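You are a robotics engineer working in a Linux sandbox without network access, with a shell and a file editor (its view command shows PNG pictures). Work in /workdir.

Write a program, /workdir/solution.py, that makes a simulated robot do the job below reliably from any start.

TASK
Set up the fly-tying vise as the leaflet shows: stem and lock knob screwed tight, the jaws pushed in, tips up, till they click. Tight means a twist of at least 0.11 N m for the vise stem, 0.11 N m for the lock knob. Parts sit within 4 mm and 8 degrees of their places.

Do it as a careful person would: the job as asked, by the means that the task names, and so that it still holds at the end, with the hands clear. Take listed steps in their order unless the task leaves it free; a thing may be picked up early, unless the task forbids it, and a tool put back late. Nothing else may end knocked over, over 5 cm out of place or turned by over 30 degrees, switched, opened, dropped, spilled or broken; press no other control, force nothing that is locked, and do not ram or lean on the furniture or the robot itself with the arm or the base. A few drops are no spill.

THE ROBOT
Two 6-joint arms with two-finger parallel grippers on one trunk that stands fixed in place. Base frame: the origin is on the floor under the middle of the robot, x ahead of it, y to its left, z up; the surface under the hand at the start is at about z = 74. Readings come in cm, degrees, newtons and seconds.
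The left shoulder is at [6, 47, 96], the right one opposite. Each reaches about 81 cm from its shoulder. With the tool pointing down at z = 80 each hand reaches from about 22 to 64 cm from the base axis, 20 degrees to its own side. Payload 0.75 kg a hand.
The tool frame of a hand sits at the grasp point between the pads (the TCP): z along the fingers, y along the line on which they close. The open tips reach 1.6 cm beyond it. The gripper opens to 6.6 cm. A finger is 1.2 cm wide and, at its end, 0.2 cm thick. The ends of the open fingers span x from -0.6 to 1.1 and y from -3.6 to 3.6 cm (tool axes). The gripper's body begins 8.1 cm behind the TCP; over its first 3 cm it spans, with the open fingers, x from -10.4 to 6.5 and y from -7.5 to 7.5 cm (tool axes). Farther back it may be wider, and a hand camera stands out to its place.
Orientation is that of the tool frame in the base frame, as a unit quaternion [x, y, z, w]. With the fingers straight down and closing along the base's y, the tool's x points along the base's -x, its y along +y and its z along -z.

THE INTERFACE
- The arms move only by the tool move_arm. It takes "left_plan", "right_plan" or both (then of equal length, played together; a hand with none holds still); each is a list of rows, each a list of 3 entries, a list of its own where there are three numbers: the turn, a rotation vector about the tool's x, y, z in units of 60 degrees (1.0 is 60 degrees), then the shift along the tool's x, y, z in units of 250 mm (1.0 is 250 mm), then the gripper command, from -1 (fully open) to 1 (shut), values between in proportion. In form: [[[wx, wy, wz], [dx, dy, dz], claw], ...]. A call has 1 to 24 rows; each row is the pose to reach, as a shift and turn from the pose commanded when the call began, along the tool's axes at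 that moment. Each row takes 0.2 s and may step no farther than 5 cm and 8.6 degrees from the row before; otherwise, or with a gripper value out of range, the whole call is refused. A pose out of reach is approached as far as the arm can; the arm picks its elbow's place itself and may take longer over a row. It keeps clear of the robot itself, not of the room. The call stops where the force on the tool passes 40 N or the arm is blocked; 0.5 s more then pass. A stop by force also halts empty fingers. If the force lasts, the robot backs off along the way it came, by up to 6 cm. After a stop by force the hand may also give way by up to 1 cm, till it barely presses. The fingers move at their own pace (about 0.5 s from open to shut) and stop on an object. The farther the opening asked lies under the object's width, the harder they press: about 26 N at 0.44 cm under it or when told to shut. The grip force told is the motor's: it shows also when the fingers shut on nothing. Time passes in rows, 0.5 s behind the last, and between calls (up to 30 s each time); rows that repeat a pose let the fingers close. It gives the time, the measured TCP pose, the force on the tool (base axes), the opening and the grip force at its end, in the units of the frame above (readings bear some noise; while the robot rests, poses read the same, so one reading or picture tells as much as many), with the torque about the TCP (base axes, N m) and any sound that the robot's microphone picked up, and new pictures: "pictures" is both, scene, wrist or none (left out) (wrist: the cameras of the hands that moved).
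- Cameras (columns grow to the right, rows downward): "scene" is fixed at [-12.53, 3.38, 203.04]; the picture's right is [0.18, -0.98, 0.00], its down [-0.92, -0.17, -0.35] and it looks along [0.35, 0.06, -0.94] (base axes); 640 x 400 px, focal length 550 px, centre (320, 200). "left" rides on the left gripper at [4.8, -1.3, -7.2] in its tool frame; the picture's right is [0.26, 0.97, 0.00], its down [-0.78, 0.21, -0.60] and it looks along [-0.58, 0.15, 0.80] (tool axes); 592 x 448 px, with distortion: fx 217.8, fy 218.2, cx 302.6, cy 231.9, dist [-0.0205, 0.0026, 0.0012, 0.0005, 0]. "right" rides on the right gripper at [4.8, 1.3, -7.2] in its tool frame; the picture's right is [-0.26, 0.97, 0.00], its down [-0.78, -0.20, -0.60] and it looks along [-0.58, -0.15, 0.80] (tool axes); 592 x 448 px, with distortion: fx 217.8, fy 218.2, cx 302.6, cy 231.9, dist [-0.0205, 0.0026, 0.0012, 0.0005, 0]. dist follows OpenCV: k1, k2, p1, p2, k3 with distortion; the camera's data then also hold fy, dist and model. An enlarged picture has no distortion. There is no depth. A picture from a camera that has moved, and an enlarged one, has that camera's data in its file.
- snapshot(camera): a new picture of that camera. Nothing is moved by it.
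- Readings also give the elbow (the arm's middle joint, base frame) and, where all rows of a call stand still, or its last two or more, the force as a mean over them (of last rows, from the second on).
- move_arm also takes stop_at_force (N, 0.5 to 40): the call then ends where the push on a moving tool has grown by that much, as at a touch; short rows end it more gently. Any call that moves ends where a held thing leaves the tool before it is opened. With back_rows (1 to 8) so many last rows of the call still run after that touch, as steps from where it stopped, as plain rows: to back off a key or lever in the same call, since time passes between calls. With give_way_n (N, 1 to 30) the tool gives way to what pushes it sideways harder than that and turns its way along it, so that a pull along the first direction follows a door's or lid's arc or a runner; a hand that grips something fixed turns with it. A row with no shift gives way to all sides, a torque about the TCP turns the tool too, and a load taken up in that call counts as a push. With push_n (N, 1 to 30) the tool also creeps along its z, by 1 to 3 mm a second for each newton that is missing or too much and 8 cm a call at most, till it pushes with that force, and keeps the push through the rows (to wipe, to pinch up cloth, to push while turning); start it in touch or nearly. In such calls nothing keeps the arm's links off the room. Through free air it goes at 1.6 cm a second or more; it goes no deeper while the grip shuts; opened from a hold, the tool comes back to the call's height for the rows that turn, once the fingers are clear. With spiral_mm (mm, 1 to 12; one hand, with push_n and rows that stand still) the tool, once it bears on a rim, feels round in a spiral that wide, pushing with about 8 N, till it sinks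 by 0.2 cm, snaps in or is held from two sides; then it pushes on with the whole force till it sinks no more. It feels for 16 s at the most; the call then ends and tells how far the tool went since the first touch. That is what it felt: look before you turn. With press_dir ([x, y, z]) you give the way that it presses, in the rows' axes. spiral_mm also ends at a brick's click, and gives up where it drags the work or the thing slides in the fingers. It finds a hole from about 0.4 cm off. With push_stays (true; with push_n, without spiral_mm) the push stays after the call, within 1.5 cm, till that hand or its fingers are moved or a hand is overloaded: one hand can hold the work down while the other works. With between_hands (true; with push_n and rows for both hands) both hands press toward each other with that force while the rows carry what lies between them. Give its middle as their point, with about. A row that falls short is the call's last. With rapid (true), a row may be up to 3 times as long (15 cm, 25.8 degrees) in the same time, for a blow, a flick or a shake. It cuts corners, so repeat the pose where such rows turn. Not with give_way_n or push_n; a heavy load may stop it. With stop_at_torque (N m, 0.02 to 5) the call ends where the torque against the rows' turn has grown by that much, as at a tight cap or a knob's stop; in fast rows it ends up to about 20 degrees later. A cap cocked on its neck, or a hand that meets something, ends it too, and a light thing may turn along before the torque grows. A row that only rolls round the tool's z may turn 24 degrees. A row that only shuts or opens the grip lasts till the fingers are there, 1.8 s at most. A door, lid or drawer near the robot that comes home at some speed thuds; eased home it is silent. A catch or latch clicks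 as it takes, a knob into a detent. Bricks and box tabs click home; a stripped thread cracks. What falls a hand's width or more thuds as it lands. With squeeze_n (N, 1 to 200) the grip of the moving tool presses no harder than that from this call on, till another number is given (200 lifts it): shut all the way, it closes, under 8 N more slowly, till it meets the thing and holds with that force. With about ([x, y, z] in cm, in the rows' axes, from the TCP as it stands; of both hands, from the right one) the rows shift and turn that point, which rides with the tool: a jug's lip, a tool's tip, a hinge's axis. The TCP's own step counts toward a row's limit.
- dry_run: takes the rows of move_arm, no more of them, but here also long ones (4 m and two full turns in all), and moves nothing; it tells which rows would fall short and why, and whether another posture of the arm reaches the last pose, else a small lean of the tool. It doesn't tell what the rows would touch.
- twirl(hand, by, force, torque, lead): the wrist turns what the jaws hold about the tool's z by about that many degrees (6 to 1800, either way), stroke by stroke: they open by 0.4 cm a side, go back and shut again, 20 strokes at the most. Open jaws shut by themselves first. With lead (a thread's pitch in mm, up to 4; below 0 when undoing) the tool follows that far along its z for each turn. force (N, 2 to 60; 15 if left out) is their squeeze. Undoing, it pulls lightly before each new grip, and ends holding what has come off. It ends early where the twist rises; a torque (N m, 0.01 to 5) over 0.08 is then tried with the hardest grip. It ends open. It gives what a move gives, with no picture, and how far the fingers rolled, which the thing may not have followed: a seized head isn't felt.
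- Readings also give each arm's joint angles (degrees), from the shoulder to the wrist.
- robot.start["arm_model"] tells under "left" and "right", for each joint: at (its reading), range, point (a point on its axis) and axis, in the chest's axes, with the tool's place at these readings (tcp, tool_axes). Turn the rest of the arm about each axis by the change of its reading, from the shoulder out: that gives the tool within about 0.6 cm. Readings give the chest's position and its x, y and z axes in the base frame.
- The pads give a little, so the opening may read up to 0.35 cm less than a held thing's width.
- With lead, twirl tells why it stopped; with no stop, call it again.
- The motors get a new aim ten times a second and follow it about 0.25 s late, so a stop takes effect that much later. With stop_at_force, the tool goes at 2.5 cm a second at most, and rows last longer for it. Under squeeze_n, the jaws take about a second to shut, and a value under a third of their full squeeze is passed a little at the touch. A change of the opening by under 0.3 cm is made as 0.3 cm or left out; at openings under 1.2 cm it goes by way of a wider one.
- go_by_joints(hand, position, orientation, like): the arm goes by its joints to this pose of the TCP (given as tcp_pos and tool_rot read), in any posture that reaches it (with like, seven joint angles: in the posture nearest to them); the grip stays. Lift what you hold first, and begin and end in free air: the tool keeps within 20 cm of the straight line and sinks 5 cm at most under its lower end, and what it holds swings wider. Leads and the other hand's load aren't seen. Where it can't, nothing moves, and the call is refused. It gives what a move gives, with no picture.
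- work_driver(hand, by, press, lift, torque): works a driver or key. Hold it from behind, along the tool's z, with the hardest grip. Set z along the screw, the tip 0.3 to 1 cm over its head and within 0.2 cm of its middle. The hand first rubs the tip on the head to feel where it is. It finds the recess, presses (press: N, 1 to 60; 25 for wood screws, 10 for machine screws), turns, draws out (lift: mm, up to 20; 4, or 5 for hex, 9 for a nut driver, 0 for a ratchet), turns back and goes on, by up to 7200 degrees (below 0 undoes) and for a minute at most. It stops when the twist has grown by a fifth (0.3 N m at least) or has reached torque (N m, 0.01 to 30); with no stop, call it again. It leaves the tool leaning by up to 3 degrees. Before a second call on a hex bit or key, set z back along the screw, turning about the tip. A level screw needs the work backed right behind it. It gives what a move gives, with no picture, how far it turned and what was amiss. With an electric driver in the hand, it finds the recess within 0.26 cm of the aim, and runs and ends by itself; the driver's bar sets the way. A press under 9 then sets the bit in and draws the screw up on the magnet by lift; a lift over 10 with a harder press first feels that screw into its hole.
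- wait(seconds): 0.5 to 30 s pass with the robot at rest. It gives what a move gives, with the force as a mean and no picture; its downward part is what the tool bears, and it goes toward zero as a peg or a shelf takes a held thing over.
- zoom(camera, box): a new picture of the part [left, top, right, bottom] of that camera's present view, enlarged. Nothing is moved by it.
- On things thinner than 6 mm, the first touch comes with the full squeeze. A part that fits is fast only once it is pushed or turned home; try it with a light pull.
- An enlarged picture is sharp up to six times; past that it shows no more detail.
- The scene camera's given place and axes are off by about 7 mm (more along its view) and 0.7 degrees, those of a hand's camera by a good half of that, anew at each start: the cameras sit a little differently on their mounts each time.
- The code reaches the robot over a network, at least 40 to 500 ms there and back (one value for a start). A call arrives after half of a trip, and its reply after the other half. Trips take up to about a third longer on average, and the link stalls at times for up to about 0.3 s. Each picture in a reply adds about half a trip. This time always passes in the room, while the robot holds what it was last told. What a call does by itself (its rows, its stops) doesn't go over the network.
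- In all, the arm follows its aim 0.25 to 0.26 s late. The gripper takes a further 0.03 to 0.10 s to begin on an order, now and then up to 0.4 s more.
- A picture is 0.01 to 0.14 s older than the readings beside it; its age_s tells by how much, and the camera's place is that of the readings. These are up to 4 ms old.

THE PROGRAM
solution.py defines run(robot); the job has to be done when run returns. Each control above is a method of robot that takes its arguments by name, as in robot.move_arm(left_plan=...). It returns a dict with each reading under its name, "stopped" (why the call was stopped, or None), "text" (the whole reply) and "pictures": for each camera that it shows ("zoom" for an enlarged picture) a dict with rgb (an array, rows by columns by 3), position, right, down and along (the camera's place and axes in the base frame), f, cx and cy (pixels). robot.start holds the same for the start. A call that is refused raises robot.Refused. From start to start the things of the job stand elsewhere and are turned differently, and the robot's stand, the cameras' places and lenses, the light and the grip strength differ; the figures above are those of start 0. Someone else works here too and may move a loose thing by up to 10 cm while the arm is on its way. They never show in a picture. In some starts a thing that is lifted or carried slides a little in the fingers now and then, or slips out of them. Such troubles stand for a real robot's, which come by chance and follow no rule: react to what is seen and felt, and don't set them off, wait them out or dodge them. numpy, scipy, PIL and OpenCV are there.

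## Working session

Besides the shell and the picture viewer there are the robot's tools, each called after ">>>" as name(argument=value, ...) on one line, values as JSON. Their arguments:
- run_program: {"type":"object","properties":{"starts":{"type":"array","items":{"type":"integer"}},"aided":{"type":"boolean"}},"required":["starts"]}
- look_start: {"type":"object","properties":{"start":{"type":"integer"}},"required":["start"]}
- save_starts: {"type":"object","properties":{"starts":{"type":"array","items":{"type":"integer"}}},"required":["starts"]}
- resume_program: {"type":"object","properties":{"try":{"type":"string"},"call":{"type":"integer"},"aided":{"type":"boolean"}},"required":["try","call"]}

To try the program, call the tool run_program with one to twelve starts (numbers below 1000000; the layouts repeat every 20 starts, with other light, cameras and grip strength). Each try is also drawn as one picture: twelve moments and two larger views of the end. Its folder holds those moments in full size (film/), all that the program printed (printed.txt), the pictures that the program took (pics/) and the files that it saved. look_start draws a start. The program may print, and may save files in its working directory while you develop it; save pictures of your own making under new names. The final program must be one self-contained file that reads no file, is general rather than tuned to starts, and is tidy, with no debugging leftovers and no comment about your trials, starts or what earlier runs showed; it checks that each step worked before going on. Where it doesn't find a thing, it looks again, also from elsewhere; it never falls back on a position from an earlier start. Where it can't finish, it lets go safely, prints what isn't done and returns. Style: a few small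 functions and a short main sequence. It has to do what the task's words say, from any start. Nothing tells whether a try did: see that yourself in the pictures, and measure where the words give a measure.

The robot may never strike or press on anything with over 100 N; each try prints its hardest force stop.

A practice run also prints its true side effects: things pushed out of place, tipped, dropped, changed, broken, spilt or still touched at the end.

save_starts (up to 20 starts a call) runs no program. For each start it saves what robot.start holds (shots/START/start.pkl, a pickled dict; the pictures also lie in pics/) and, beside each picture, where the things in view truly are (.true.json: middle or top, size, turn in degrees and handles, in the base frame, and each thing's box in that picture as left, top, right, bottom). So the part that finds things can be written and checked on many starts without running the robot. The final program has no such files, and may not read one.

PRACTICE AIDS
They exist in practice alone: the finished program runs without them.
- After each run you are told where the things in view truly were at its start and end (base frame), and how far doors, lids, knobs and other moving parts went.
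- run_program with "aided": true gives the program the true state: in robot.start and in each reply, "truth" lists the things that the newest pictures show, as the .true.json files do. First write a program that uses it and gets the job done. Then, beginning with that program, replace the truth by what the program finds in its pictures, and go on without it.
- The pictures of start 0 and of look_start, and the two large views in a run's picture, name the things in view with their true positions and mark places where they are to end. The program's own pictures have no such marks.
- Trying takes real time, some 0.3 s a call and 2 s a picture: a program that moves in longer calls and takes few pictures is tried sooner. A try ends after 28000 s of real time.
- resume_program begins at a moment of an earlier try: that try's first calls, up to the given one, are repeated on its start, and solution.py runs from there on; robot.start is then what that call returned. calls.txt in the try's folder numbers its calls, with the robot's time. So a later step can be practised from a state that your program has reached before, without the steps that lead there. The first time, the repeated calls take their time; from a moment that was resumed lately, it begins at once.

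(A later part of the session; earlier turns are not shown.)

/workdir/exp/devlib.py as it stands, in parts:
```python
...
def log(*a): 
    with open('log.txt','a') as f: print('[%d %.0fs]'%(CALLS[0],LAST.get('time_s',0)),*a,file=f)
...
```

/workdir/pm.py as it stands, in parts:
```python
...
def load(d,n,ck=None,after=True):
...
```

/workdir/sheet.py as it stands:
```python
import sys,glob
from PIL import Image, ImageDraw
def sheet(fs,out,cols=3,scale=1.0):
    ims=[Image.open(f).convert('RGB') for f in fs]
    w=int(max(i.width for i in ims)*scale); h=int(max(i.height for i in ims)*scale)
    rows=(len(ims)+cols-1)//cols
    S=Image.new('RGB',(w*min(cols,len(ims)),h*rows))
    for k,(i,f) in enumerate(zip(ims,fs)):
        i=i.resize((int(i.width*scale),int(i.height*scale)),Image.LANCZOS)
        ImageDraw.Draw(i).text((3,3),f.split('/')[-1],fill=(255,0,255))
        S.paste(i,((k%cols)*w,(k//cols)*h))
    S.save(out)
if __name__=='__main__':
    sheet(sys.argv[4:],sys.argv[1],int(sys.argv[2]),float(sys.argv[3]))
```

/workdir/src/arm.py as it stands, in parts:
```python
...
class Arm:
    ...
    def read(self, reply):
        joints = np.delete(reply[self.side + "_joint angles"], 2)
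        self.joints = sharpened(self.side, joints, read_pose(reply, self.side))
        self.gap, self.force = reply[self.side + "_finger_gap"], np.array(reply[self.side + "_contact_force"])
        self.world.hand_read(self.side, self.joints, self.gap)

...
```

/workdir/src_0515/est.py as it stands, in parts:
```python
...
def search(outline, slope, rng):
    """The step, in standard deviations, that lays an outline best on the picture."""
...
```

```bash
cd /workdir; for s in 3 40 47 49 51; do echo "== $s"; awk '/CHECKPOINT dish_1/{exit} {print}' runs/042_start$s/log.txt | grep -E "peck|backed|straddle|turn [0-9][0-9]?[0-9]? " | cut -c1-250 | sed 's/\[[-0-9. ]*\] \[[-0-9. ]*\] {/{/' | tail -9 | head -7; done
```

```text
== 3
[38 74s] backed stem [ 0.39  0.    1.54 -0.49 -0.15 -0.32] [ 0.9 -0.1 -0.5]
[41 80s] peck stem [ 0.28 -0.26  0.52 -2.66 -0.34 -0.19] sunk -1.00 trim [0. 0. 0.] [0.4, 0.1, 6.8]  TRUE ped (43.1 12.0 75.4; 69.0) stem [-0.16  0.23 11.6 ] yaw -7 tilt 2
[44 84s] backed stem [ 0.22 -0.01  0.46 -0.81 -0.24 -0.3 ] [ 3.7  3.2 -3.6]
[59 111s] straddle [-0.08  0.06 -0.17  0.25  0.3  -0.13] [ 0.03  0.01 -0.23  0.08 -0.04  2.81]  TRUE ped (43.1 12.0 75.4; 69.0) stem [ 0.01  0.07 11.1 ] yaw -5 tilt 0
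[72 130s] turn 276 twist 0.04 lag -0.4 gap 0.75 z 92.73 {'stem': ([44.6, 15.7, 85.0], -25.0, 0)} {'pedestal': ([43.1, 12.0, 75.4], 69.0, 0)}
[78 142s] turn 546 twist 0.03 lag -0.9 gap 0.75 z 92.72 {'stem': ([44.6, 15.7, 84.9], 65.0, 0)} {'pedestal': ([43.1, 12.0, 75.4], 69.0, 0)}
[84 154s] turn 816 twist 0.09 lag -0.6 gap 0.75 z 92.67 {'stem': ([44.6, 15.7, 84.8], 155.0, 0)} {'pedestal': ([43.1, 12.0, 75.4], 69.0, 0)}
== 40
[39 63s] backed stem [-0.13 -0.08  1.31 -0.45  0.43  0.53] [-0.4  0.1 -0.5]
[42 68s] peck stem [ 0.   -0.01 -0.   -0.04 -0.18  0.12] sunk 0.50 trim [0. 0. 0.] [2.5, -1.1, 2.7]  TRUE ped (41.8 15.6 75.4; 7.0) stem [ 0.08  0.08 11.1 ] yaw 83 tilt 0
[56 91s] straddle [ 0.1   0.04  0.02 -0.26 -0.32  0.1 ] [ 0.03 -0.   -0.03 -0.04 -0.39 -0.69]  TRUE ped (41.8 15.6 75.4; 7.0) stem [-0.02  0.09 11.1 ] yaw 83 tilt 0
[69 106s] turn 208 twist 0.06 lag -0.4 gap 0.76 z 92.99 {'stem': ([45.8, 16.0, 85.0], 68.0, 0)} {'pedestal': ([41.8, 15.6, 75.4], 6.0, 0)}
[75 117s] turn 478 twist 0.03 lag -0.9 gap 0.73 z 93.00 {'stem': ([45.8, 16.1, 84.9], 159.0, 0)} {'pedestal': ([41.8, 15.6, 75.4], 6.0, 0)}
[81 128s] turn 747 twist 0.05 lag -0.6 gap 0.76 z 92.97 {'stem': ([45.8, 16.1, 84.9], -112.0, 0)} {'pedestal': ([41.8, 15.6, 75.4], 6.0, 0)}
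== 47
[40 68s] backed stem [-0.14 -0.15  1.52 -0.01  0.09  0.84] [-1.9  1.3 -0.4]
[43 73s] peck stem [-0.02 -0.05  0.04  0.09  0.02 -0.47] sunk 0.46 trim [0. 0. 0.] [0.9, 0.5, 4.9]  TRUE ped (40.3 18.4 75.4; -10.0) stem [-0.08  0.09 11.1 ] yaw 83 tilt 0
[59 101s] straddle [ 0.04 -0.01  0.15  0.1   0.04 -0.04] [ 0.01 -0.   -0.02  0.03 -0.14  0.63]  TRUE ped (40.3 18.4 75.4; -10.0) stem [-0.08  0.09 11.1 ] yaw 83 tilt 0
[72 117s] turn 278 twist 0.05 lag -0.8 gap 0.76 z 92.93 {'stem': ([44.3, 17.6, 85.0], -18.0, 0)} {'pedestal': ([40.3, 18.4, 75.4], -10.0, 0)}
[78 128s] turn 548 twist 0.02 lag -0.8 gap 0.76 z 92.72 {'stem': ([44.4, 17.6, 84.9], 73.0, 0)} {'pedestal': ([40.5, 18.5, 75.4], -12.0, 0)}
[85 142s] turn 818 twist 0.04 lag -0.8 gap 0.76 z 92.88 {'stem': ([44.4, 17.7, 84.8], 163.0, 0)} {'pedestal': ([40.5, 18.5, 75.4], -12.0, 0)}
== 49
[165 325s] backed stem [-0.02 -0.14  1.44  0.18  0.49  0.03] [ 0.  -0.5 -0.6]
[168 330s] peck stem [-0.01  0.01  0.01  0.05 -0.05  0.08] sunk 0.49 trim [0. 0. 0.] [2.2, -1.7, 5.0]  TRUE ped (49.6 19.0 75.4; -86.0) stem [-0.    0.08 11.1 ] yaw -97 tilt 0
[184 361s] straddle [-0.02 -0.11 -0.    0.02 -0.19 -0.23] [ 0.   -0.02 -0.12 -0.05  0.23 -0.09]  TRUE ped (49.6 19.0 75.4; -86.0) stem [-0.    0.08 11.1 ] yaw -97 tilt 0
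[197 378s] turn 205 twist 0.03 lag -0.5 gap 0.76 z 92.62 {'stem': ([49.8, 15.0, 85.0], 159.0, 0)} {'pedestal': ([49.6, 19.0, 75.4], -86.0, 0)}
[204 392s] turn 474 twist 0.03 lag -0.7 gap 0.76 z 92.54 {'stem': ([49.8, 15.0, 84.9], -110.0, 0)} {'pedestal': ([49.6, 19.0, 75.4], -86.0, 0)}
[211 406s] turn 744 twist 0.03 lag -0.8 gap 0.73 z 92.67 {'stem': ([49.8, 15.0, 84.9], -20.0, 0)} {'pedestal': ([49.5, 19.0, 75.4], -86.0, 0)}
== 51
[39 72s] backed stem [ 0.07  0.16  1.78  0.34 -0.22 -0.15] [ 0.6  0.7 -0.5]
[42 78s] peck stem [ 0.08 -0.02 -0.01 -0.07 -0.44  0.05] sunk 0.51 trim [0. 0. 0.] [0.3, -1.2, 6.1]  TRUE ped (42.3 6.2 75.4; 36.0) stem [-0.08 -0.   11.1 ] yaw -4 tilt 0
[62 118s] straddle [-0.14  0.21 -0.15  0.42  0.46 -0.04] [ 0.01  0.02 -0.01 -0.01  0.04  2.2 ]  TRUE ped (42.3 6.2 75.4; 36.0) stem [-0.08 -0.   11.1 ] yaw -4 tilt 0
[76 137s] turn 245 twist 0.05 lag -0.6 gap 0.75 z 92.92 {'stem': ([45.6, 8.6, 85.0], -27.0, 0)} {'pedestal': ([42.3, 6.2, 75.4], 36.0, 0)}
[82 148s] turn 514 twist 0.02 lag -0.6 gap 0.74 z 93.00 {'stem': ([45.6, 8.5, 84.9], 63.0, 0)} {'pedestal': ([42.3, 6.2, 75.4], 36.0, 0)}
[88 160s] turn 784 twist 0.07 lag -0.7 gap 0.77 z 92.99 {'stem': ([45.6, 8.6, 84.8], 153.0, 0)} {'pedestal': ([42.3, 6.2, 75.4], 36.0, 0)}
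```

```bash
cd /workdir; cat > t_r.py <<'E'
import pickle,numpy as np,glob,sys
np.set_printoptions(precision=2,suppress=True,linewidth=200)
for d in sys.argv[1:]:
    try: R=pickle.load(open(d+'/rec.pkl','rb'))
    except Exception as e: print(d,e); continue
    for i in range(4,len(R)-8):
        s=[R[i+k][1][5]-R[i+k-1][1][5] for k in range(4)]
        if np.allclose(np.abs(s),[30,10,10,10],atol=0.01):
            print(d,R[i][0],[(round(float(R[j][1][5]-R[j-1][1][5]),1),round(float(R[j][1][5]-R[j][2][5]),1),R[j][4][2]) for j in range(i+3,i+9)]); break
E
timeout 100 python3 t_r.py runs/03[5-9]_* runs/04*; ls runs | tail -30 | tr '\n' ' '; sed -n 66,78p runs/042_start51/calls.txt | cut -c1-200
```

```text
runs/035_start19 left [(-10.0, -0.4, 0.03), (0.0, 0.1, 0.01), (-203.0, -0.7, 0.03), (0.0, -0.2, 0.01), (270.0, 0.9, 0.01), (0.0, 0.2, -0.05)]
runs/035_start20 left [(-10.0, -0.3, 0.05), (0.0, -0.2, 0.01), (-205.5, -0.4, 0.04), (0.0, -0.1, 0.03), (270.0, 0.7, -0.03), (0.0, 0.4, -0.02)]
runs/036_start0 left [(-10.0, -0.5, -0.02), (0.0, -0.1, 0.04), (-206.8, -0.8, 0.05), (0.0, -0.2, 0.01), (270.0, 0.9, 0.0), (0.0, 0.2, -0.02)]
runs/036_start39 left [(-10.0, -0.8, -0.03), (0.0, -0.3, 0.04), (-202.6, -0.8, 0.04), (0.0, -0.4, 0.03), (270.0, 0.6, -0.01), (0.0, 0.1, -0.04)]
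runs/037_start13 left [(-10.0, -0.4, 0.01), (0.0, -0.2, 0.05), (6.0, 1.0, -0.2), (-130.1, -0.6, 0.09), (0.0, -0.1, 0.0), (270.0, 0.8, 0.0)]
runs/037_start18 left [(-10.0, -0.4, 0.06), (0.0, -0.2, 0.0), (6.0, 0.5, -0.2), (-131.0, -0.5, 0.06), (0.0, -0.3, 0.03), (270.0, 0.9, 0.0)]
runs/037_start7 left [(-10.0, -0.7, 0.05), (0.0, -0.2, -0.02), (6.0, 0.9, -0.32), (-189.7, -0.5, 0.05), (0.0, -0.2, 0.04), (270.0, 0.6, -0.02)]
runs/037_start9 left [(-10.0, -0.5, 0.03), (0.0, -0.0, 0.07), (6.0, 0.9, -0.22), (-206.1, -0.7, -0.01), (0.0, -0.1, -0.02), (270.0, 0.8, 0.0)]
runs/038_start1 left [(-10.0, -0.7, 0.04), (0.0, -0.2, 0.05), (6.0, 0.9, -0.23), (-203.6, -0.8, 0.02), (0.0, -0.3, 0.03), (270.0, 0.5, -0.04)]
runs/038_start2 left [(-10.0, -0.5, 0.04), (0.0, -0.1, 0.06), (6.0, 0.8, -0.15), (-207.9, -0.6, 0.05), (0.0, -0.2, 0.02), (270.0, 0.6, -0.06)]
runs/038_start3 left [(-10.0, -0.7, 0.01), (0.0, -0.5, 0.05), (6.0, 0.6, -0.31), (-185.0, -1.0, 0.04), (0.0, -0.7, 0.0), (270.0, 0.7, -0.02)]
runs/038_start5 left [(-10.0, -0.5, 0.05), (0.0, -0.3, -0.05), (6.0, 0.7, -0.16), (-211.7, -0.6, 0.06), (0.0, -0.2, 0.01), (270.0, 0.3, 0.0)]
runs/039_start3 left [(-10.0, -0.7, 0.03), (0.0, -0.3, 0.03), (6.0, 0.8, -0.18), (-186.8, -0.8, 0.04), (0.0, -0.4, 0.01), (270.0, 0.8, -0.02)]
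runs/039_start46 left [(-10.0, -0.7, 0.04), (0.0, -0.2, -0.02), (6.0, 0.4, -0.03), (10.0, 0.8, -0.03), (-201.8, -0.6, 0.08), (0.0, -0.2, 0.05)]
runs/039_start48 left [(-10.0, -0.5, 0.05), (0.0, -0.3, 0.03), (6.0, 1.0, -0.17), (-166.5, -0.8, 0.07), (0.0, -0.1, 0.05), (270.0, 0.5, -0.02)]
runs/039_start5 left [(-10.0, -0.4, 0.02), (0.0, 0.0, -0.01), (6.0, 1.2, -0.3), (-212.6, -0.6, 0.06), (0.0, -0.1, 0.04), (270.0, 0.4, -0.05)]
runs/039_start50 left [(-10.0, -0.5, -0.01), (0.0, -0.1, 0.05), (6.0, 1.1, -0.19), (-191.6, -0.6, 0.02), (0.0, -0.0, -0.02), (270.0, 0.6, -0.01)]
runs/039_start52 left [(-10.0, -0.5, 0.03), (0.0, -0.2, 0.03), (6.0, 0.9, -0.23), (-206.3, -0.9, 0.06), (0.0, -0.6, 0.0), (270.0, 0.8, -0.04)]
runs/042_start3 left [(-10.0, -0.6, 0.05), (0.0, -0.1, 0.08), (6.0, 0.9, -0.27), (0.0, 0.3, -0.07), (-0.3, 0.0, -0.04), (90.0, 0.3, -0.02)]
runs/042_start40 left [(-10.0, -0.4, 0.0), (0.0, -0.2, 0.07), (6.0, 0.8, -0.26), (0.0, 0.4, -0.05), (-0.4, -0.0, -0.05), (0.0, -0.0, -0.04)]
runs/042_start44 left [(-10.0, -0.4, 0.05), (0.0, -0.3, 0.02), (6.0, 0.8, -0.17), (0.0, 0.4, -0.03), (-0.4, -0.1, 0.01), (0.0, -0.1, 0.02)]
runs/042_start47 left [(-10.0, -0.5, 0.01), (0.0, -0.1, -0.01), (6.0, 1.0, -0.26), (0.0, 0.1, -0.05), (-0.1, -0.0, -0.02), (90.0, 0.8, 0.03)]
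runs/042_start49 left [(-10.0, -0.5, 0.04), (0.0, -0.2, 0.03), (6.0, 1.1, -0.3), (0.0, 0.3, -0.06), (-0.3, -0.0, -0.04), (0.0, -0.0, 0.0)]
runs/042_start51 left [(-10.0, -0.5, 0.03), (0.0, -0.2, 0.03), (6.0, 0.9, -0.15), (0.0, 0.2, -0.03), (-0.2, -0.0, 0.01), (90.0, 1.0, -0.03)]
034_start0 034_start4 035_start19 035_start20 036_start0 036_start39 037_start13 037_start18 037_start7 037_start9 038_start1 038_start2 038_start3 038_start5 039_start3 039_start46 039_start48 039_start5 039_start50 039_start52 040_start5 041_start5 042_start3 042_start40 042_start44 042_start47 042_start48 042_start49 042_start51 042_start53 66 121.8 s move_arm
67 122.8 s move_arm
68 124.0 s move_arm
69 124.9 s move_arm
70 126.1 s move_arm
71 127.0 s move_arm
72 128.6 s move_arm
73 130.8 s move_arm
74 131.8 s move_arm
75 133.9 s move_arm
76 136.9 s move_arm
77 138.1 s move_arm
78 139.0 s move_arm
```

```bash
cd /workdir; cat > t_s.py <<'E'
import re,sys,numpy as np
def wrap(d,p=90): return (d+p/2)%p-p/2
for d in sys.argv[1:]:
    try: L=open(d+'/log.txt').read().split('\n')
    except: continue
    ins=None; seq=[]; idle=0; pk=None; end=None; ti=None
    for l in L:
        m=re.search(r'peck stem.*stem \[.*\] yaw (-?\d+)',l)
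        if m: pk=wrap(int(m[1]))
        m=re.search(r'straddle.* stem \[.*\] yaw (-?\d+)',l)
        if m and ins is None: ins=wrap(int(m[1]))
        m=re.search(r'idle (-?[\d.]+)',l)
        if m and not seq: idle=float(m[1])
        m=re.search(r"turn (\d+) twist (-?[\d.]+).*'stem': \(\[.*?\], (-?[\d.]+).*'pedestal': \(\[.*?\], (-?[\d.]+)",l)
        if m and int(m[1])>1395: seq.append((int(m[1]),int(wrap(float(m[3])-float(m[4]))),round(float(m[2])-idle,2)))
        m=re.search(r'END.*? stem \[.*?\] yaw (-?\d+)',l)
        if m: end=wrap(int(m[1]))
    if seq: print(d[5:],'peck',pk,'ins',ins,'idle',idle,' '.join('%d:%.2f'%(a[1],a[2]) for a in seq[-7:]),'| at',seq[-1][0],'END',end)
E
python3 t_s.py runs/03* runs/04*
```

```text
042_start3 peck -7.0 ins -5.0 idle 0.02 43:0.04 29:0.01 15:0.14 11:0.15 8:0.17 4:0.15 1:0.21 | at 1442 END -2.0
042_start40 peck -7.0 ins -7.0 idle 0.0 39:0.08 35:0.05 21:0.06 8:0.19 5:0.21 1:0.21 | at 1438 END -1.0
042_start44 peck -5.0 ins -5.0 idle 0.05 -45:-0.03 31:0.01 17:0.06 4:0.15 1:0.18 -3:0.14 -4:0.21 | at 1452 END -4.0
042_start47 peck -7.0 ins -7.0 idle 0.04 43:0.02 29:-0.02 15:0.04 1:0.06 -12:0.18 -15:0.17 | at 1458 END -19.0
042_start49 peck -7.0 ins -7.0 idle 0.02 41:0.03 27:0.04 13:0.08 10:0.11 6:0.15 2:0.20 | at 1438 END -3.0
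042_start51 peck -4.0 ins -4.0 idle 0.03 40:0.05 26:0.00 12:0.01 -1:0.09 -5:0.14 -9:0.18 -12:0.18 | at 1452 END -17.0
```

```bash
cd /workdir; for d in 036_start0 037_start7 037_start9 037_start13 037_start18 038_start1 038_start2 038_start3 039_start3 039_start46 039_start48 039_start50 039_start52; do echo "== $d"; awk '/CHECKPOINT dish_1/{exit} {print}' runs/$d/log.txt | grep -E "straddle" | grep -o "stem \[.*" | head -1;  awk '/CHECKPOINT dish_1/{exit} {print}' runs/$d/log.txt | grep -E "twist" | tail -5 | sed -E 's/\[[0-9]+ [0-9]+s\] //; s/lag.*z [0-9.]+//; s/\[[-0-9., ]*\]//g' | cut -c1-110; done 2>&1 | head -120
```

```text
== 036_start0
stem [-0.03 -0.08 11.1 ] yaw 87 tilt 0
turn 1430 twist 0.16 idle 0.01 
turn 1434 twist 0.16 idle 0.01 
turn 1438 twist 0.21 idle 0.01 
unturn 301 twist -0.08 gap 0.69
unturn 571 twist -0.05 gap 0.73
== 037_start7
stem [-0.06 -0.01 11.1 ] yaw 84 tilt 0
turn 1398 twist 0.00 idle 0.04  
turn 1412 twist -0.01 idle 0.04  
turn 1426 twist 0.05 idle 0.04  
turn 1440 twist 0.12 idle 0.04  
turn 1444 twist 0.21 idle 0.04  
== 037_start9
stem [-0.    0.08 11.1 ] yaw 174 tilt 0
turn 1402 twist 0.06 idle 0.01  
turn 1416 twist 0.03 idle 0.01  
turn 1430 twist 0.08 idle 0.01  
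turn 1434 twist 0.18 idle 0.01  
turn 1448 twist 0.18 idle 0.02  
== 037_start13
stem [-0.08 -0.02 11.1 ] yaw 86 tilt 0
turn 1430 twist 0.10 idle 0.01  
turn 1434 twist 0.13 idle 0.01  
turn 1438 twist 0.15 idle 0.01  
turn 1442 twist 0.17 idle 0.01  
turn 1446 twist 0.21 idle 0.01  
== 037_start18
stem [-0.   -0.01 11.1 ] yaw -92 tilt 0
turn 1416 twist 0.06 idle 0.00  
turn 1430 twist 0.13 idle 0.00  
turn 1434 twist 0.18 idle 0.00  
turn 1438 twist 0.18 idle 0.00  
turn 1442 twist 0.19 idle 0.00  
== 038_start1
stem [-0.04  0.04 11.1 ] yaw -96 tilt 0
turn 1412 twist 0.03 idle 0.03  
turn 1426 twist 0.04 idle 0.03  
turn 1440 twist 0.19 idle 0.03  
turn 1444 twist 0.17 idle 0.03  
turn 1448 twist 0.19 idle 0.03  
== 038_start2
stem [-0.06 -0.01 11.1 ] yaw -94 tilt 0
turn 1412 twist 0.04 idle 0.02  
turn 1426 twist 0.12 idle 0.02  
turn 1430 twist 0.13 idle 0.02  
turn 1434 twist 0.15 idle 0.02  
turn 1438 twist 0.18 idle 0.02  
== 038_start3
stem [-0.09  0.04 11.1 ] yaw -7 tilt 0
turn 1426 twist 0.08 idle 0.02  
turn 1430 twist 0.13 idle 0.02  
turn 1434 twist 0.15 idle 0.02  
turn 1438 twist 0.13 idle 0.02  
turn 1442 twist 0.18 idle 0.02  
== 039_start3
stem [-0.09  0.04 11.1 ] yaw -4 tilt 0
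turn 1426 twist 0.08 idle 0.02  
turn 1430 twist 0.14 idle 0.02  
turn 1434 twist 0.15 idle 0.02  
turn 1438 twist 0.18 idle 0.02  
turn 1442 twist 0.22 idle 0.02  
== 039_start46
stem [ 0.04  0.08 11.1 ] yaw 83 tilt 0
turn 202 twist 0.05 idle 0.03  
turn 471 twist -0.01 idle 0.03  
turn 741 twist -0.01 idle 0.03  
turn 1011 twist 0.03 idle 0.03  
turn 1196 twist 0.23 idle 0.03  
== 039_start48
stem [ 0.    0.02 11.1 ] yaw -3 tilt 0
turn 1398 twist 0.04 idle 0.05  
turn 1412 twist 0.01 idle 0.05  
turn 1426 twist 0.07 idle 0.05  
turn 1440 twist 0.17 idle 0.05  
turn 1444 twist 0.18 idle 0.05  
== 039_start50
stem [-0.03 -0.04 11.1 ] yaw 88 tilt 0
turn 1412 twist 0.01 idle 0.03  
turn 1426 twist 0.11 idle 0.03  
turn 1430 twist 0.12 idle 0.03  
turn 1434 twist 0.13 idle 0.03  
turn 1438 twist 0.20 idle 0.03  
== 039_start52
stem [-0.03 -0.06 11.1 ] yaw -93 tilt 0
turn 1426 twist 0.10 idle 0.03  
turn 1430 twist 0.15 idle 0.03  
turn 1434 twist 0.16 idle 0.03  
turn 1438 twist 0.17 idle 0.03  
turn 1442 twist 0.27 idle 0.03  
```

```bash
cd /workdir; cat > t_s.py <<'E'
import re,sys,numpy as np
def wrap(d,p=360): return int((d+p/2)%p-p/2)
for d in sys.argv[1:]:
    try: L=open(d+'/log.txt').read().split('\n')
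    except: continue
    out={'stem':[],'dish':[],'cradle':[]}
    for l in L:
        k=re.match(r'\[\d+ \d+s\] (laid \w+|tight \w+|review|END|straddle)',l)
        if not k: continue
        for n,ref,p in (('stem',0,90),('dish',180,360),('cradle',130,360)):
            m=re.search(r' %s \[[^\]]*\] yaw (-?\d+)'%n,l.split('TRUE')[-1])
            if m and not (k[1]=='tight stem' and n!='stem'): out[n].append('%s:%d'%(k[1].split()[-1][0] if 'tight' in k[1] else k[1][0].upper(),wrap(int(m[1])-ref,p)))
    if out['dish']: print(d[5:],' | '.join(n+' '+' '.join(v[:7]) for n,v in out.items()))
E
python3 t_s.py runs/03[3-9]* runs/04*
```

```text
033_start11 stem S:1 s:-2 E:0 | dish L:0 k:0 R:3 L:9 L:0 E:1 | cradle L:0 k:2 E:-32
033_start15 stem S:-5 s:-2 E:-5 | dish L:0 k:-3 R:-3 L:-19 L:-16 E:-17 | cradle L:-1 k:-1 E:2
034_start0 stem S:0 s:-5 E:-7 | dish L:-1 k:-3 R:-3 E:-3 | cradle L:-1 k:-2 R:-20 E:-20
034_start4 stem S:-4 s:-1 E:1 | dish k:-2 R:0 E:-1 | cradle L:0 k:1 R:70 L:-1 E:-1
037_start13 stem S:-4 s:3 E:3 | dish L:1 E:1 | cradle L:1 E:0
037_start18 stem S:-2 s:5 E:0 | dish L:0 k:-5 E:-4 | cradle L:0 k:2 E:5
037_start7 stem S:-6 s:1 E:0 | dish L:1 k:1 R:1 E:1 | cradle L:-1 k:0 R:-35 L:-29 L:-11 E:-12
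037_start9 stem S:-6 S:10 s:-1 E:-1 | dish L:0 E:-1 | cradle L:0 E:1
038_start1 stem S:-6 s:-4 E:-3 | dish L:0 k:0 R:-1 E:-1 | cradle L:1 k:2 R:0 E:0
038_start2 stem S:-4 s:7 E:4 | dish L:0 k:-2 R:-1 R:-1 E:-1 | cradle L:0 k:-3 R:-9 L:-1 R:-1 E:-1
038_start3 stem S:-7 s:5 E:5 | dish L:0 E:0 | cradle E:173
038_start5 stem S:-3 s:7 E:6 | dish L:0 L:2 E:2 | cradle L:0 E:9
039_start3 stem S:-4 s:1 E:1 | dish L:1 E:1 | cradle E:172
039_start46 stem S:-7 S:-5 s:-6 E:-8 | dish L:-2 L:2 k:0 R:-1 R:0 E:0 | cradle L:-1 k:-4 R:-6 L:0 R:0 E:0
039_start48 stem S:-3 s:0 E:-3 | dish L:2 k:-1 E:-1 | cradle L:-1 k:-2 E:-2
039_start5 stem S:-4 s:7 E:-4 | dish L:-1 E:-12 | cradle L:-1 E:-28
039_start50 stem S:-2 s:6 E:4 | dish L:1 L:1 k:-1 R:0 R:0 E:0 | cradle L:0 k:-1 R:-4 L:-1 R:-1 E:-1
039_start52 stem S:-3 s:2 E:2 | dish L:0 k:0 R:1 R:1 E:1 | cradle L:2 k:4 R:6 L:0 R:0 E:0
042_start3 stem S:-5 s:1 E:-2 | dish L:0 k:-2 R:-1 L:1 R:1 E:1 | cradle L:-2 k:-3 R:-1 R:0 E:0
042_start40 stem S:-7 s:2 E:-1 | dish L:1 k:-1 R:-5 E:-5 | cradle L:-1 k:-2 R:-5 E:-5
042_start44 stem S:-5 s:-4 E:-4 | dish L:0 L:1 E:0 | cradle L:0 E:0
042_start47 stem S:-7 s:-15 E:-19 | dish L:1 k:-1 R:-2 R:-2 E:-2 | cradle L:0 k:-5 R:-14 L:-1 R:-1 E:-1
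042_start48 stem E:-20 | dish E:72 | cradle E:122
042_start49 stem S:-7 s:2 E:-3 | dish L:0 k:-5 R:-5 E:-5 | cradle L:0 k:-4 R:-4 E:-4
042_start51 stem S:-4 s:-12 E:-17 | dish L:1 L:-9 L:-6 L:-7 L:-6 L:-7 L:-2 | cradle L:0 k:-6 R:-8 L:1 R:1 E:1
042_start53 stem E:-38 | dish E:79 | cradle E:-128
```

```bash
cd /workdir; for d in runs/03[3-9]* runs/04*; do [ -f $d/log.txt ] || continue; python3 - $d <<'E'
import sys,re
d=sys.argv[1]; cur=''; out=[]
for l in open(d+'/log.txt'):
    m=re.search(r'CHECKPOINT (\w+)',l)
    if m: cur=m[1]
    if 'TROUBLE' in l: out.append(cur+':'+l.split('TROUBLE')[1].strip().replace('the ','').replace('arm was stopped','')[:38])
print(d[5:],len(out),' ; '.join(out[:4]))
E
done
```

```text
033_start11 9 head_2:left : stopped in row 5 (left hand): h ; dish_2:left : stopped in row 3 (left hand): f ; dish_4:there is no place to lay dish down ; cradle_1:cradle is not where it was
033_start15 9 dish_1:there is no way to take dish ; dish_3:there is no way to take dish ; knob_straddled:left : stopped in row 2 (left hand): h ; dish_3:dish catches on stem
034_start0 0 
034_start4 5 dish_in:dish has not stayed where it was laid ; knob_1:knob is not where it was ; knob_3:right : stopped in row 4 (right hand): ; jaws_in:right : stopped in row 1 (right hand):
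035_start19 0 
035_start20 0 
036_start0 0 
036_start39 0 
037_start13 6 knob_3:knob has not stayed in its seat ; knob_3:not found: knob ; knob_3:not found: knob ; knob_3:not found: knob
037_start18 0 
037_start7 7 steadied:a move was refused: row 1 steps farthe ; cradle_1:right : stopped in row 4 (right hand): ; cradle_4:a move was refused: row 1 steps farthe ; cradle_6:right : stopped in row 4 (right hand):
037_start9 7 stem_straddled:grip on stem has slipped ; knob_3:knob has not stayed in its seat ; knob_3:not found: knob ; knob_3:not found: knob
038_start1 1 dish_2:left : stopped in row 10 (left hand): 
038_start2 0 
038_start3 6 cradle_1:cradle is not where it was ; cradle_3:there is no way to take cradle ; cradle_5:there is no way to take cradle ; cradle_7:there is no way to take cradle
038_start5 7 head_1:head is not where it was ; knob_2:right : stopped in row 4 (right hand): ; knob_2:not found: knob ; knob_2:not found: knob
039_start3 8 cradle_1:cradle is not where it was ; cradle_3:there is no way to take cradle ; cradle_5:there is no way to take cradle ; cradle_7:there is no way to take cradle
039_start46 2 stem_3:hand has been forced off stem ; dish_3:grip on dish missed
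039_start48 8 jaws_2:left : stopped in row 1 (left hand): h ; jaws_5:jaws does not go in ; jaws_5:there is no place to lay jaws down ; jaws_5:there is no place to lay jaws down
039_start5 9 dish_1:dish is not where it was ; knob_3:hand has been forced off knob ; knob_5:grip on knob has slipped ; knob_7:hand has been forced off knob
039_start50 0 
039_start52 0 
040_start5 0 
041_start5 0 
042_start3 0 
042_start40 8 dish_1:dish cannot be reached to set it right ; dish_3:dish cannot be reached to set it right ; dish_5:dish cannot be reached to set it right ; dish_7:dish cannot be reached to set it right
042_start44 9 sleeve_2:right : stopped in row 5 (right hand): ; knob_1:knob is not where it was ; knob_3:knob is not where it was ; knob_7:knob has not stayed in its seat
042_start47 5 cradle_1:grip on cradle missed ; cradle_3:grip on cradle missed ; cradle_5:grip on cradle missed ; cradle_7:grip on cradle missed
042_start48 8 stem_2:stem is not where it was ; stem_2:stem has rolled away ; stem_2:not found: stem ; stem_2:not found: stem
042_start49 4 stem_2:stem is not where it was ; stem_4:stem is not where it was ; stem_6:stem is not where it was ; stem_8:stem is not where it was
042_start51 5 head_1:head is not where it was ; cradle_1:grip on cradle missed ; cradle_3:grip on cradle missed ; cradle_5:grip on cradle missed
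042_start53 8 stem_2:right : stopped in row 4 (right hand): ; stem_2:not found: stem ; stem_2:not found: stem ; stem_2:not found: stem
```

```bash
cd /workdir; sed -n '/CHECKPOINT stem_1/,/not found/p' runs/042_start48/log.txt | cut -c1-260 | head -40; echo; sed -n '/CHECKPOINT stem_1/,/CHECKPOINT stem_4/p' runs/042_start49/log.txt | cut -c1-260 | head -40; ls runs/042_start48/L0*.jpg | head -20 | tr '\n' ' '
```

```text
[18 19s] CHECKPOINT stem_1
[20 35s] look right stem stem 0.22 0.26 moved [-0.27  0.2   0.02 -0.27 -0.1   0.53]
[20 35s] square [(0.23, -4), (0.26, -3), (0.36, 0), (0.58, 42), (0.35, -5), (0.26, -5)] {'stem': ([43.4, -20.2, 83.8], -94.0, 0)}
[20 35s] plan stem right 0.57 [ 0.16 -0.04  6.61] tilt 34
[23 41s] look right stem stem 0.21 0.21 |stem board -0.02 |sleeve 0.49 moved [-0.01 -0.17 -0.15  0.43  0.02  0.02]
[25 43s] look right stem stem 0.22 0.21 |stem board -0.08 |sleeve 0.31 moved [-0.11  0.04 -0.01 -0.16 -0.32  0.01]
[27 46s] grip stem 1.12 [ 3.81 -0.12  5.25]
[29 48s] look right stem stem 0.18 0.18 |stem board -0.16 moved [-0.08  0.   -0.01  0.24  0.02 -0.02]
[29 48s] CHECKPOINT stem_2
[33 58s] look left stem stem 0.65 0.66 0.79 moved [-0.16 -0.02 -0.04  0.05 -0.08 -0.15]
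[33 58s] TROUBLE the stem is not where it was
[39 64s] aside stem [45.02 -2.   74.    0.    0.   90.01]
[42 88s] look right stem stem 0.68 0.82 0.39 |pedestal 0.10 |jaws board 0.27 moved [ 1.35 -0.55  2.53  2.22 -9.85 -3.51]
[46 93s] look right stem stem 0.88 0.82 0.84 |pedestal 0.18 |jaws board 0.18 moved [ 0.04  0.03 -0.01 -0.05  0.02  0.05]
[46 93s] TROUBLE the stem has rolled away
[56 104s] discover jaws [-0.01, 0.01, -0.18, -0.07, -0.2, -0.1] ('table', array([ 44.63,  29.2 ,  75.6 ,   0.76,   1.14, 104.53])) {'jaws': ([43.0, 31.9, 77.2], 95.0, 90)}
[56 104s] discover stem [-0.07, -0.14, -0.06, -0.14, -0.25, -0.17, -0.64] ('table', array([ 65.67, -19.55,  75.17, -70.76,  70.76,  68.33])) {'stem': ([46.1, 7.3, 76.2], -168.0, 90)}
[77 130s] discover stem [-0.25, 0.0, 0.0, 0.0, 0.0, 0.0, -0.6] ('table', array([ 18.2 ,   1.92,  75.16, -70.76,  70.76,  68.33])) {'stem': ([46.1, 7.3, 76.2], -168.0, 90)}
[98 159s] discover stem [-0.07, -0.03, 0.0, -0.1, -0.16, -0.11, -1.3] ('table', array([ 65.04, -19.12,  75.16, -70.76,  70.76,  68.33])) {'stem': ([46.1, 7.3, 76.2], -168.0, 90)}
[118 186s] discover stem [-0.1, 0.07, 0.07, -0.06, -0.04, -0.22, -0.6] ('table', array([ 47.95,  -1.24,  75.8 , -78.92,  60.04,  74.89])) {'stem': ([46.1, 7.3, 76.2], -168.0, 90)}
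[118 186s] TROUBLE not found: stem

[18 21s] CHECKPOINT stem_1
[23 51s] look left pedestal pedestal -0.08 moved [-0.21 -0.08 -0.07  0.57 -0.7  -0.44]
[25 53s] look left pedestal pedestal -0.02 moved [-0.02 -0.16  0.03  0.23 -0.33  0.1 ]
[28 59s] grip pedestal 2.71 [-0.19  0.12  3.28]
[35 69s] look left pedestal pedestal -0.10 moved [ 0.26 -0.05  0.07 -2.35 -0.63 11.76]
[35 69s] pulled [-3.54  2.54  0.  ] [-3.87  2.2   0.  ]  TRUE ped (49.6 19.0 75.4; -86.0)
[39 79s] look right stem stem 0.26 0.21 moved [-0.06  0.07 -0.06  0.82 -0.    1.01]
[39 79s] square [(0.23, 14), (0.26, 15), (0.32, 16), (0.52, -29), (0.43, -6), (0.25, 13)] {'stem': ([50.0, -11.1, 83.8], -75.0, 0)}
[39 79s] plan stem left 1.86 [-0.07  0.25  8.97] tilt 50
[43 88s] look left stem stem 0.24 0.24 |stem board -0.04 moved [ 0.23  0.18 -0.1  -0.32 -0.02 -0.32]
[45 90s] look left stem stem 0.20 0.19 |stem board 0.29 moved [ 0.11  0.01 -0.03 -0.11  0.01 -0.12]
[47 93s] grip stem 1.12 [ 6.88 -0.13  5.91]
[49 95s] look left stem stem 0.22 0.22 |stem board -0.04 moved [-0.06 -0.05  0.11  0.06 -0.83 -0.3 ]
[49 95s] CHECKPOINT stem_2
[51 100s] look right stem  moved [-0.27  0.35 -0.34 -0.2  -0.38 -0.23]
[51 100s] TROUBLE the stem is not where it was
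[54 104s] aside stem [ 32.99   3.99  74.05   0.     0.   -45.  ]
[57 125s] look left stem stem 0.30 0.22 |stem board 0.25 |head 0.22 |sleeve -0.00 |knob 0.09 moved [ 0.09  0.03  0.01  0.01 -0.05  0.32]
[61 132s] look left stem stem 0.23 0.22 |stem board 0.22 |head 0.28 |sleeve -0.06 |knob 0.05 moved [ 0.11 -0.05 -0.01  0.28 -0.24 -0.33]
[68 144s] discover jaws [-0.25, -0.25, -0.1, -0.25, -0.23, -0.25] ('table', array([ 45.52,  50.07,  75.57, -75.74,  58.11, -58.11])) {'jaws': ([45.7, 46.1, 77.2], 87.0, 90)}
[68 144s] discover stem [0.19, -0.07, -0.25, -0.19, -0.14, -0.19, -0.57] ('table', array([33.14,  3.79, 74.1 , -0.41,  0.18,  3.49])) {'stem': ([32.9, 4.0, 82.8], -134.0, 0)}
[68 144s] CHECKPOINT stem_4
[144 281s] CHECKPOINT stem_10
[147 292s] look left stem stem 0.27 0.23 moved [ 0.22  0.21 -0.02  3.84  0.31  3.84]
[147 292s] square [(0.22, -44), (0.25, -43), (0.5, -11), (0.53, 4), (0.53, 19), (0.23, 45)] {'stem': ([32.9, 4.0, 82.8], -134.0, 0)}
[147 292s] plan stem left 0.50 [ 0.04 -0.16  6.61] tilt 34
[150 299s] look left stem stem 0.23 0.20 |stem board 0.29 |head 0.32 |sleeve 0.02 |knob 0.09 moved [ 0.06 -0.3   0.01  0.39 -0.03 -0.72]
[152 302s] look left stem stem 0.20 0.21 |stem board 0.28 |head 0.23 |sleeve 0.13 |knob 0.08 moved [ 0.03 -0.08 -0.03  0.15 -0.17  0.18]
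[154 305s] grip stem 1.09 [ 4.03 -0.05  5.22]
[156 306s] look left stem stem 0.19 0.23 |stem board 0.22 |head 0.23 |sleeve -0.08 |knob 0.07 moved [ 0.09 -0.13 -0.06  1.07  0.77 -0.8 ]
[156 306s] CHECKPOINT stem_11
[159 317s] look right stem stem 0.23 0.19 moved [ 0.25  0.04 -0.11  0.42  0.09 -0.25]
[159 317s] square [(0.23, -4), (0.23, -3), (0.21, -2)] {'stem': ([50.0, 14.8, 88.3], -3.0, 1)}
[161 321s] look right stem stem 0.36 0.33 0.33 |pedestal 0.46 0.48 0.48 |jaws board 0.40 |jaws 0.67 |dish 0.28 |cradle 0.22 moved [-0.33 -0.23 -0.07  0.2  -0.28 -0.01]
[162 321s] look left stem stem 0.25 0.21 |pedestal 0.10 |jaws board 0.30 |cradle 0.33 moved [ 0.02 -0.   -0.04 -0.14 -0.2  -0.15]
[164 325s] look left stem stem 0.22 0.25 |pedestal 0.02 moved [ 0.01 -0.01  0.01  0.09 -0.21 -0.04]
[165 325s] look right stem stem 0.24 0.24 |pedestal 0.44 0.38 0.39 moved [ 0.08  0.15 -0.13  0.48  0.21  0.09]
[165 325s] backed stem [-0.02 -0.14  1.44  0.18  0.49  0.03] [ 0.  -0.5 -0.6]
[167 330s] look left stem stem 0.23 0.23 |pedestal -0.03 moved [-0.03 -0.01  0.02  0.04 -0.08  0.06]
[168 330s] look right stem stem 0.21 0.20 |pedestal 0.55 0.54 0.51 moved [-0.    0.11  0.03 -0.06 -0.   -0.27]
runs/042_start48/L020_r_stem.jpg runs/042_start48/L023_r_stem.jpg runs/042_start48/L025_r_stem.jpg runs/042_start48/L029_r_stem.jpg runs/042_start48/L033_l_stem.jpg runs/042_start48/L042_r_stem.jpg runs/042_start48/L046_r_stem.jpg 
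```

```bash
cd /workdir; python3 sheet.py s1.jpg 3 0.62 runs/042_start48/L029_r_stem.jpg runs/042_start48/L033_l_stem.jpg runs/042_start48/L042_r_stem.jpg runs/042_start48/L046_r_stem.jpg runs/042_start49/L051_r_stem.jpg runs/042_start49/L161_r_stem.jpg; ls runs/042_start48/pics | head -50 | tr '\n' ' '
```

```text
000_left.json 000_left.png 000_right.json 000_right.png 000_scene.json 000_scene.png 003_zoom.json 003_zoom.png 006_zoom.json 006_zoom.png 008_zoom.json 008_zoom.png 010_zoom.json 010_zoom.png 014_zoom.json 014_zoom.png 016_zoom.json 016_zoom.png 019_zoom.json 019_zoom.png 021_zoom.json 021_zoom.png 024_zoom.json 024_zoom.png 028_zoom.json 028_zoom.png 030_zoom.json 030_zoom.png 035_zoom.json 035_zoom.png 040_zoom.json 040_zoom.png 051_zoom.json 051_zoom.png 056_zoom.json 056_zoom.png 063_zoom.json 063_zoom.png 065_zoom.json 065_zoom.png 068_zoom.json 068_zoom.png 072_zoom.json 072_zoom.png 074_zoom.json 074_zoom.png 077_zoom.json 077_zoom.png 079_zoom.json 079_zoom.png 
```

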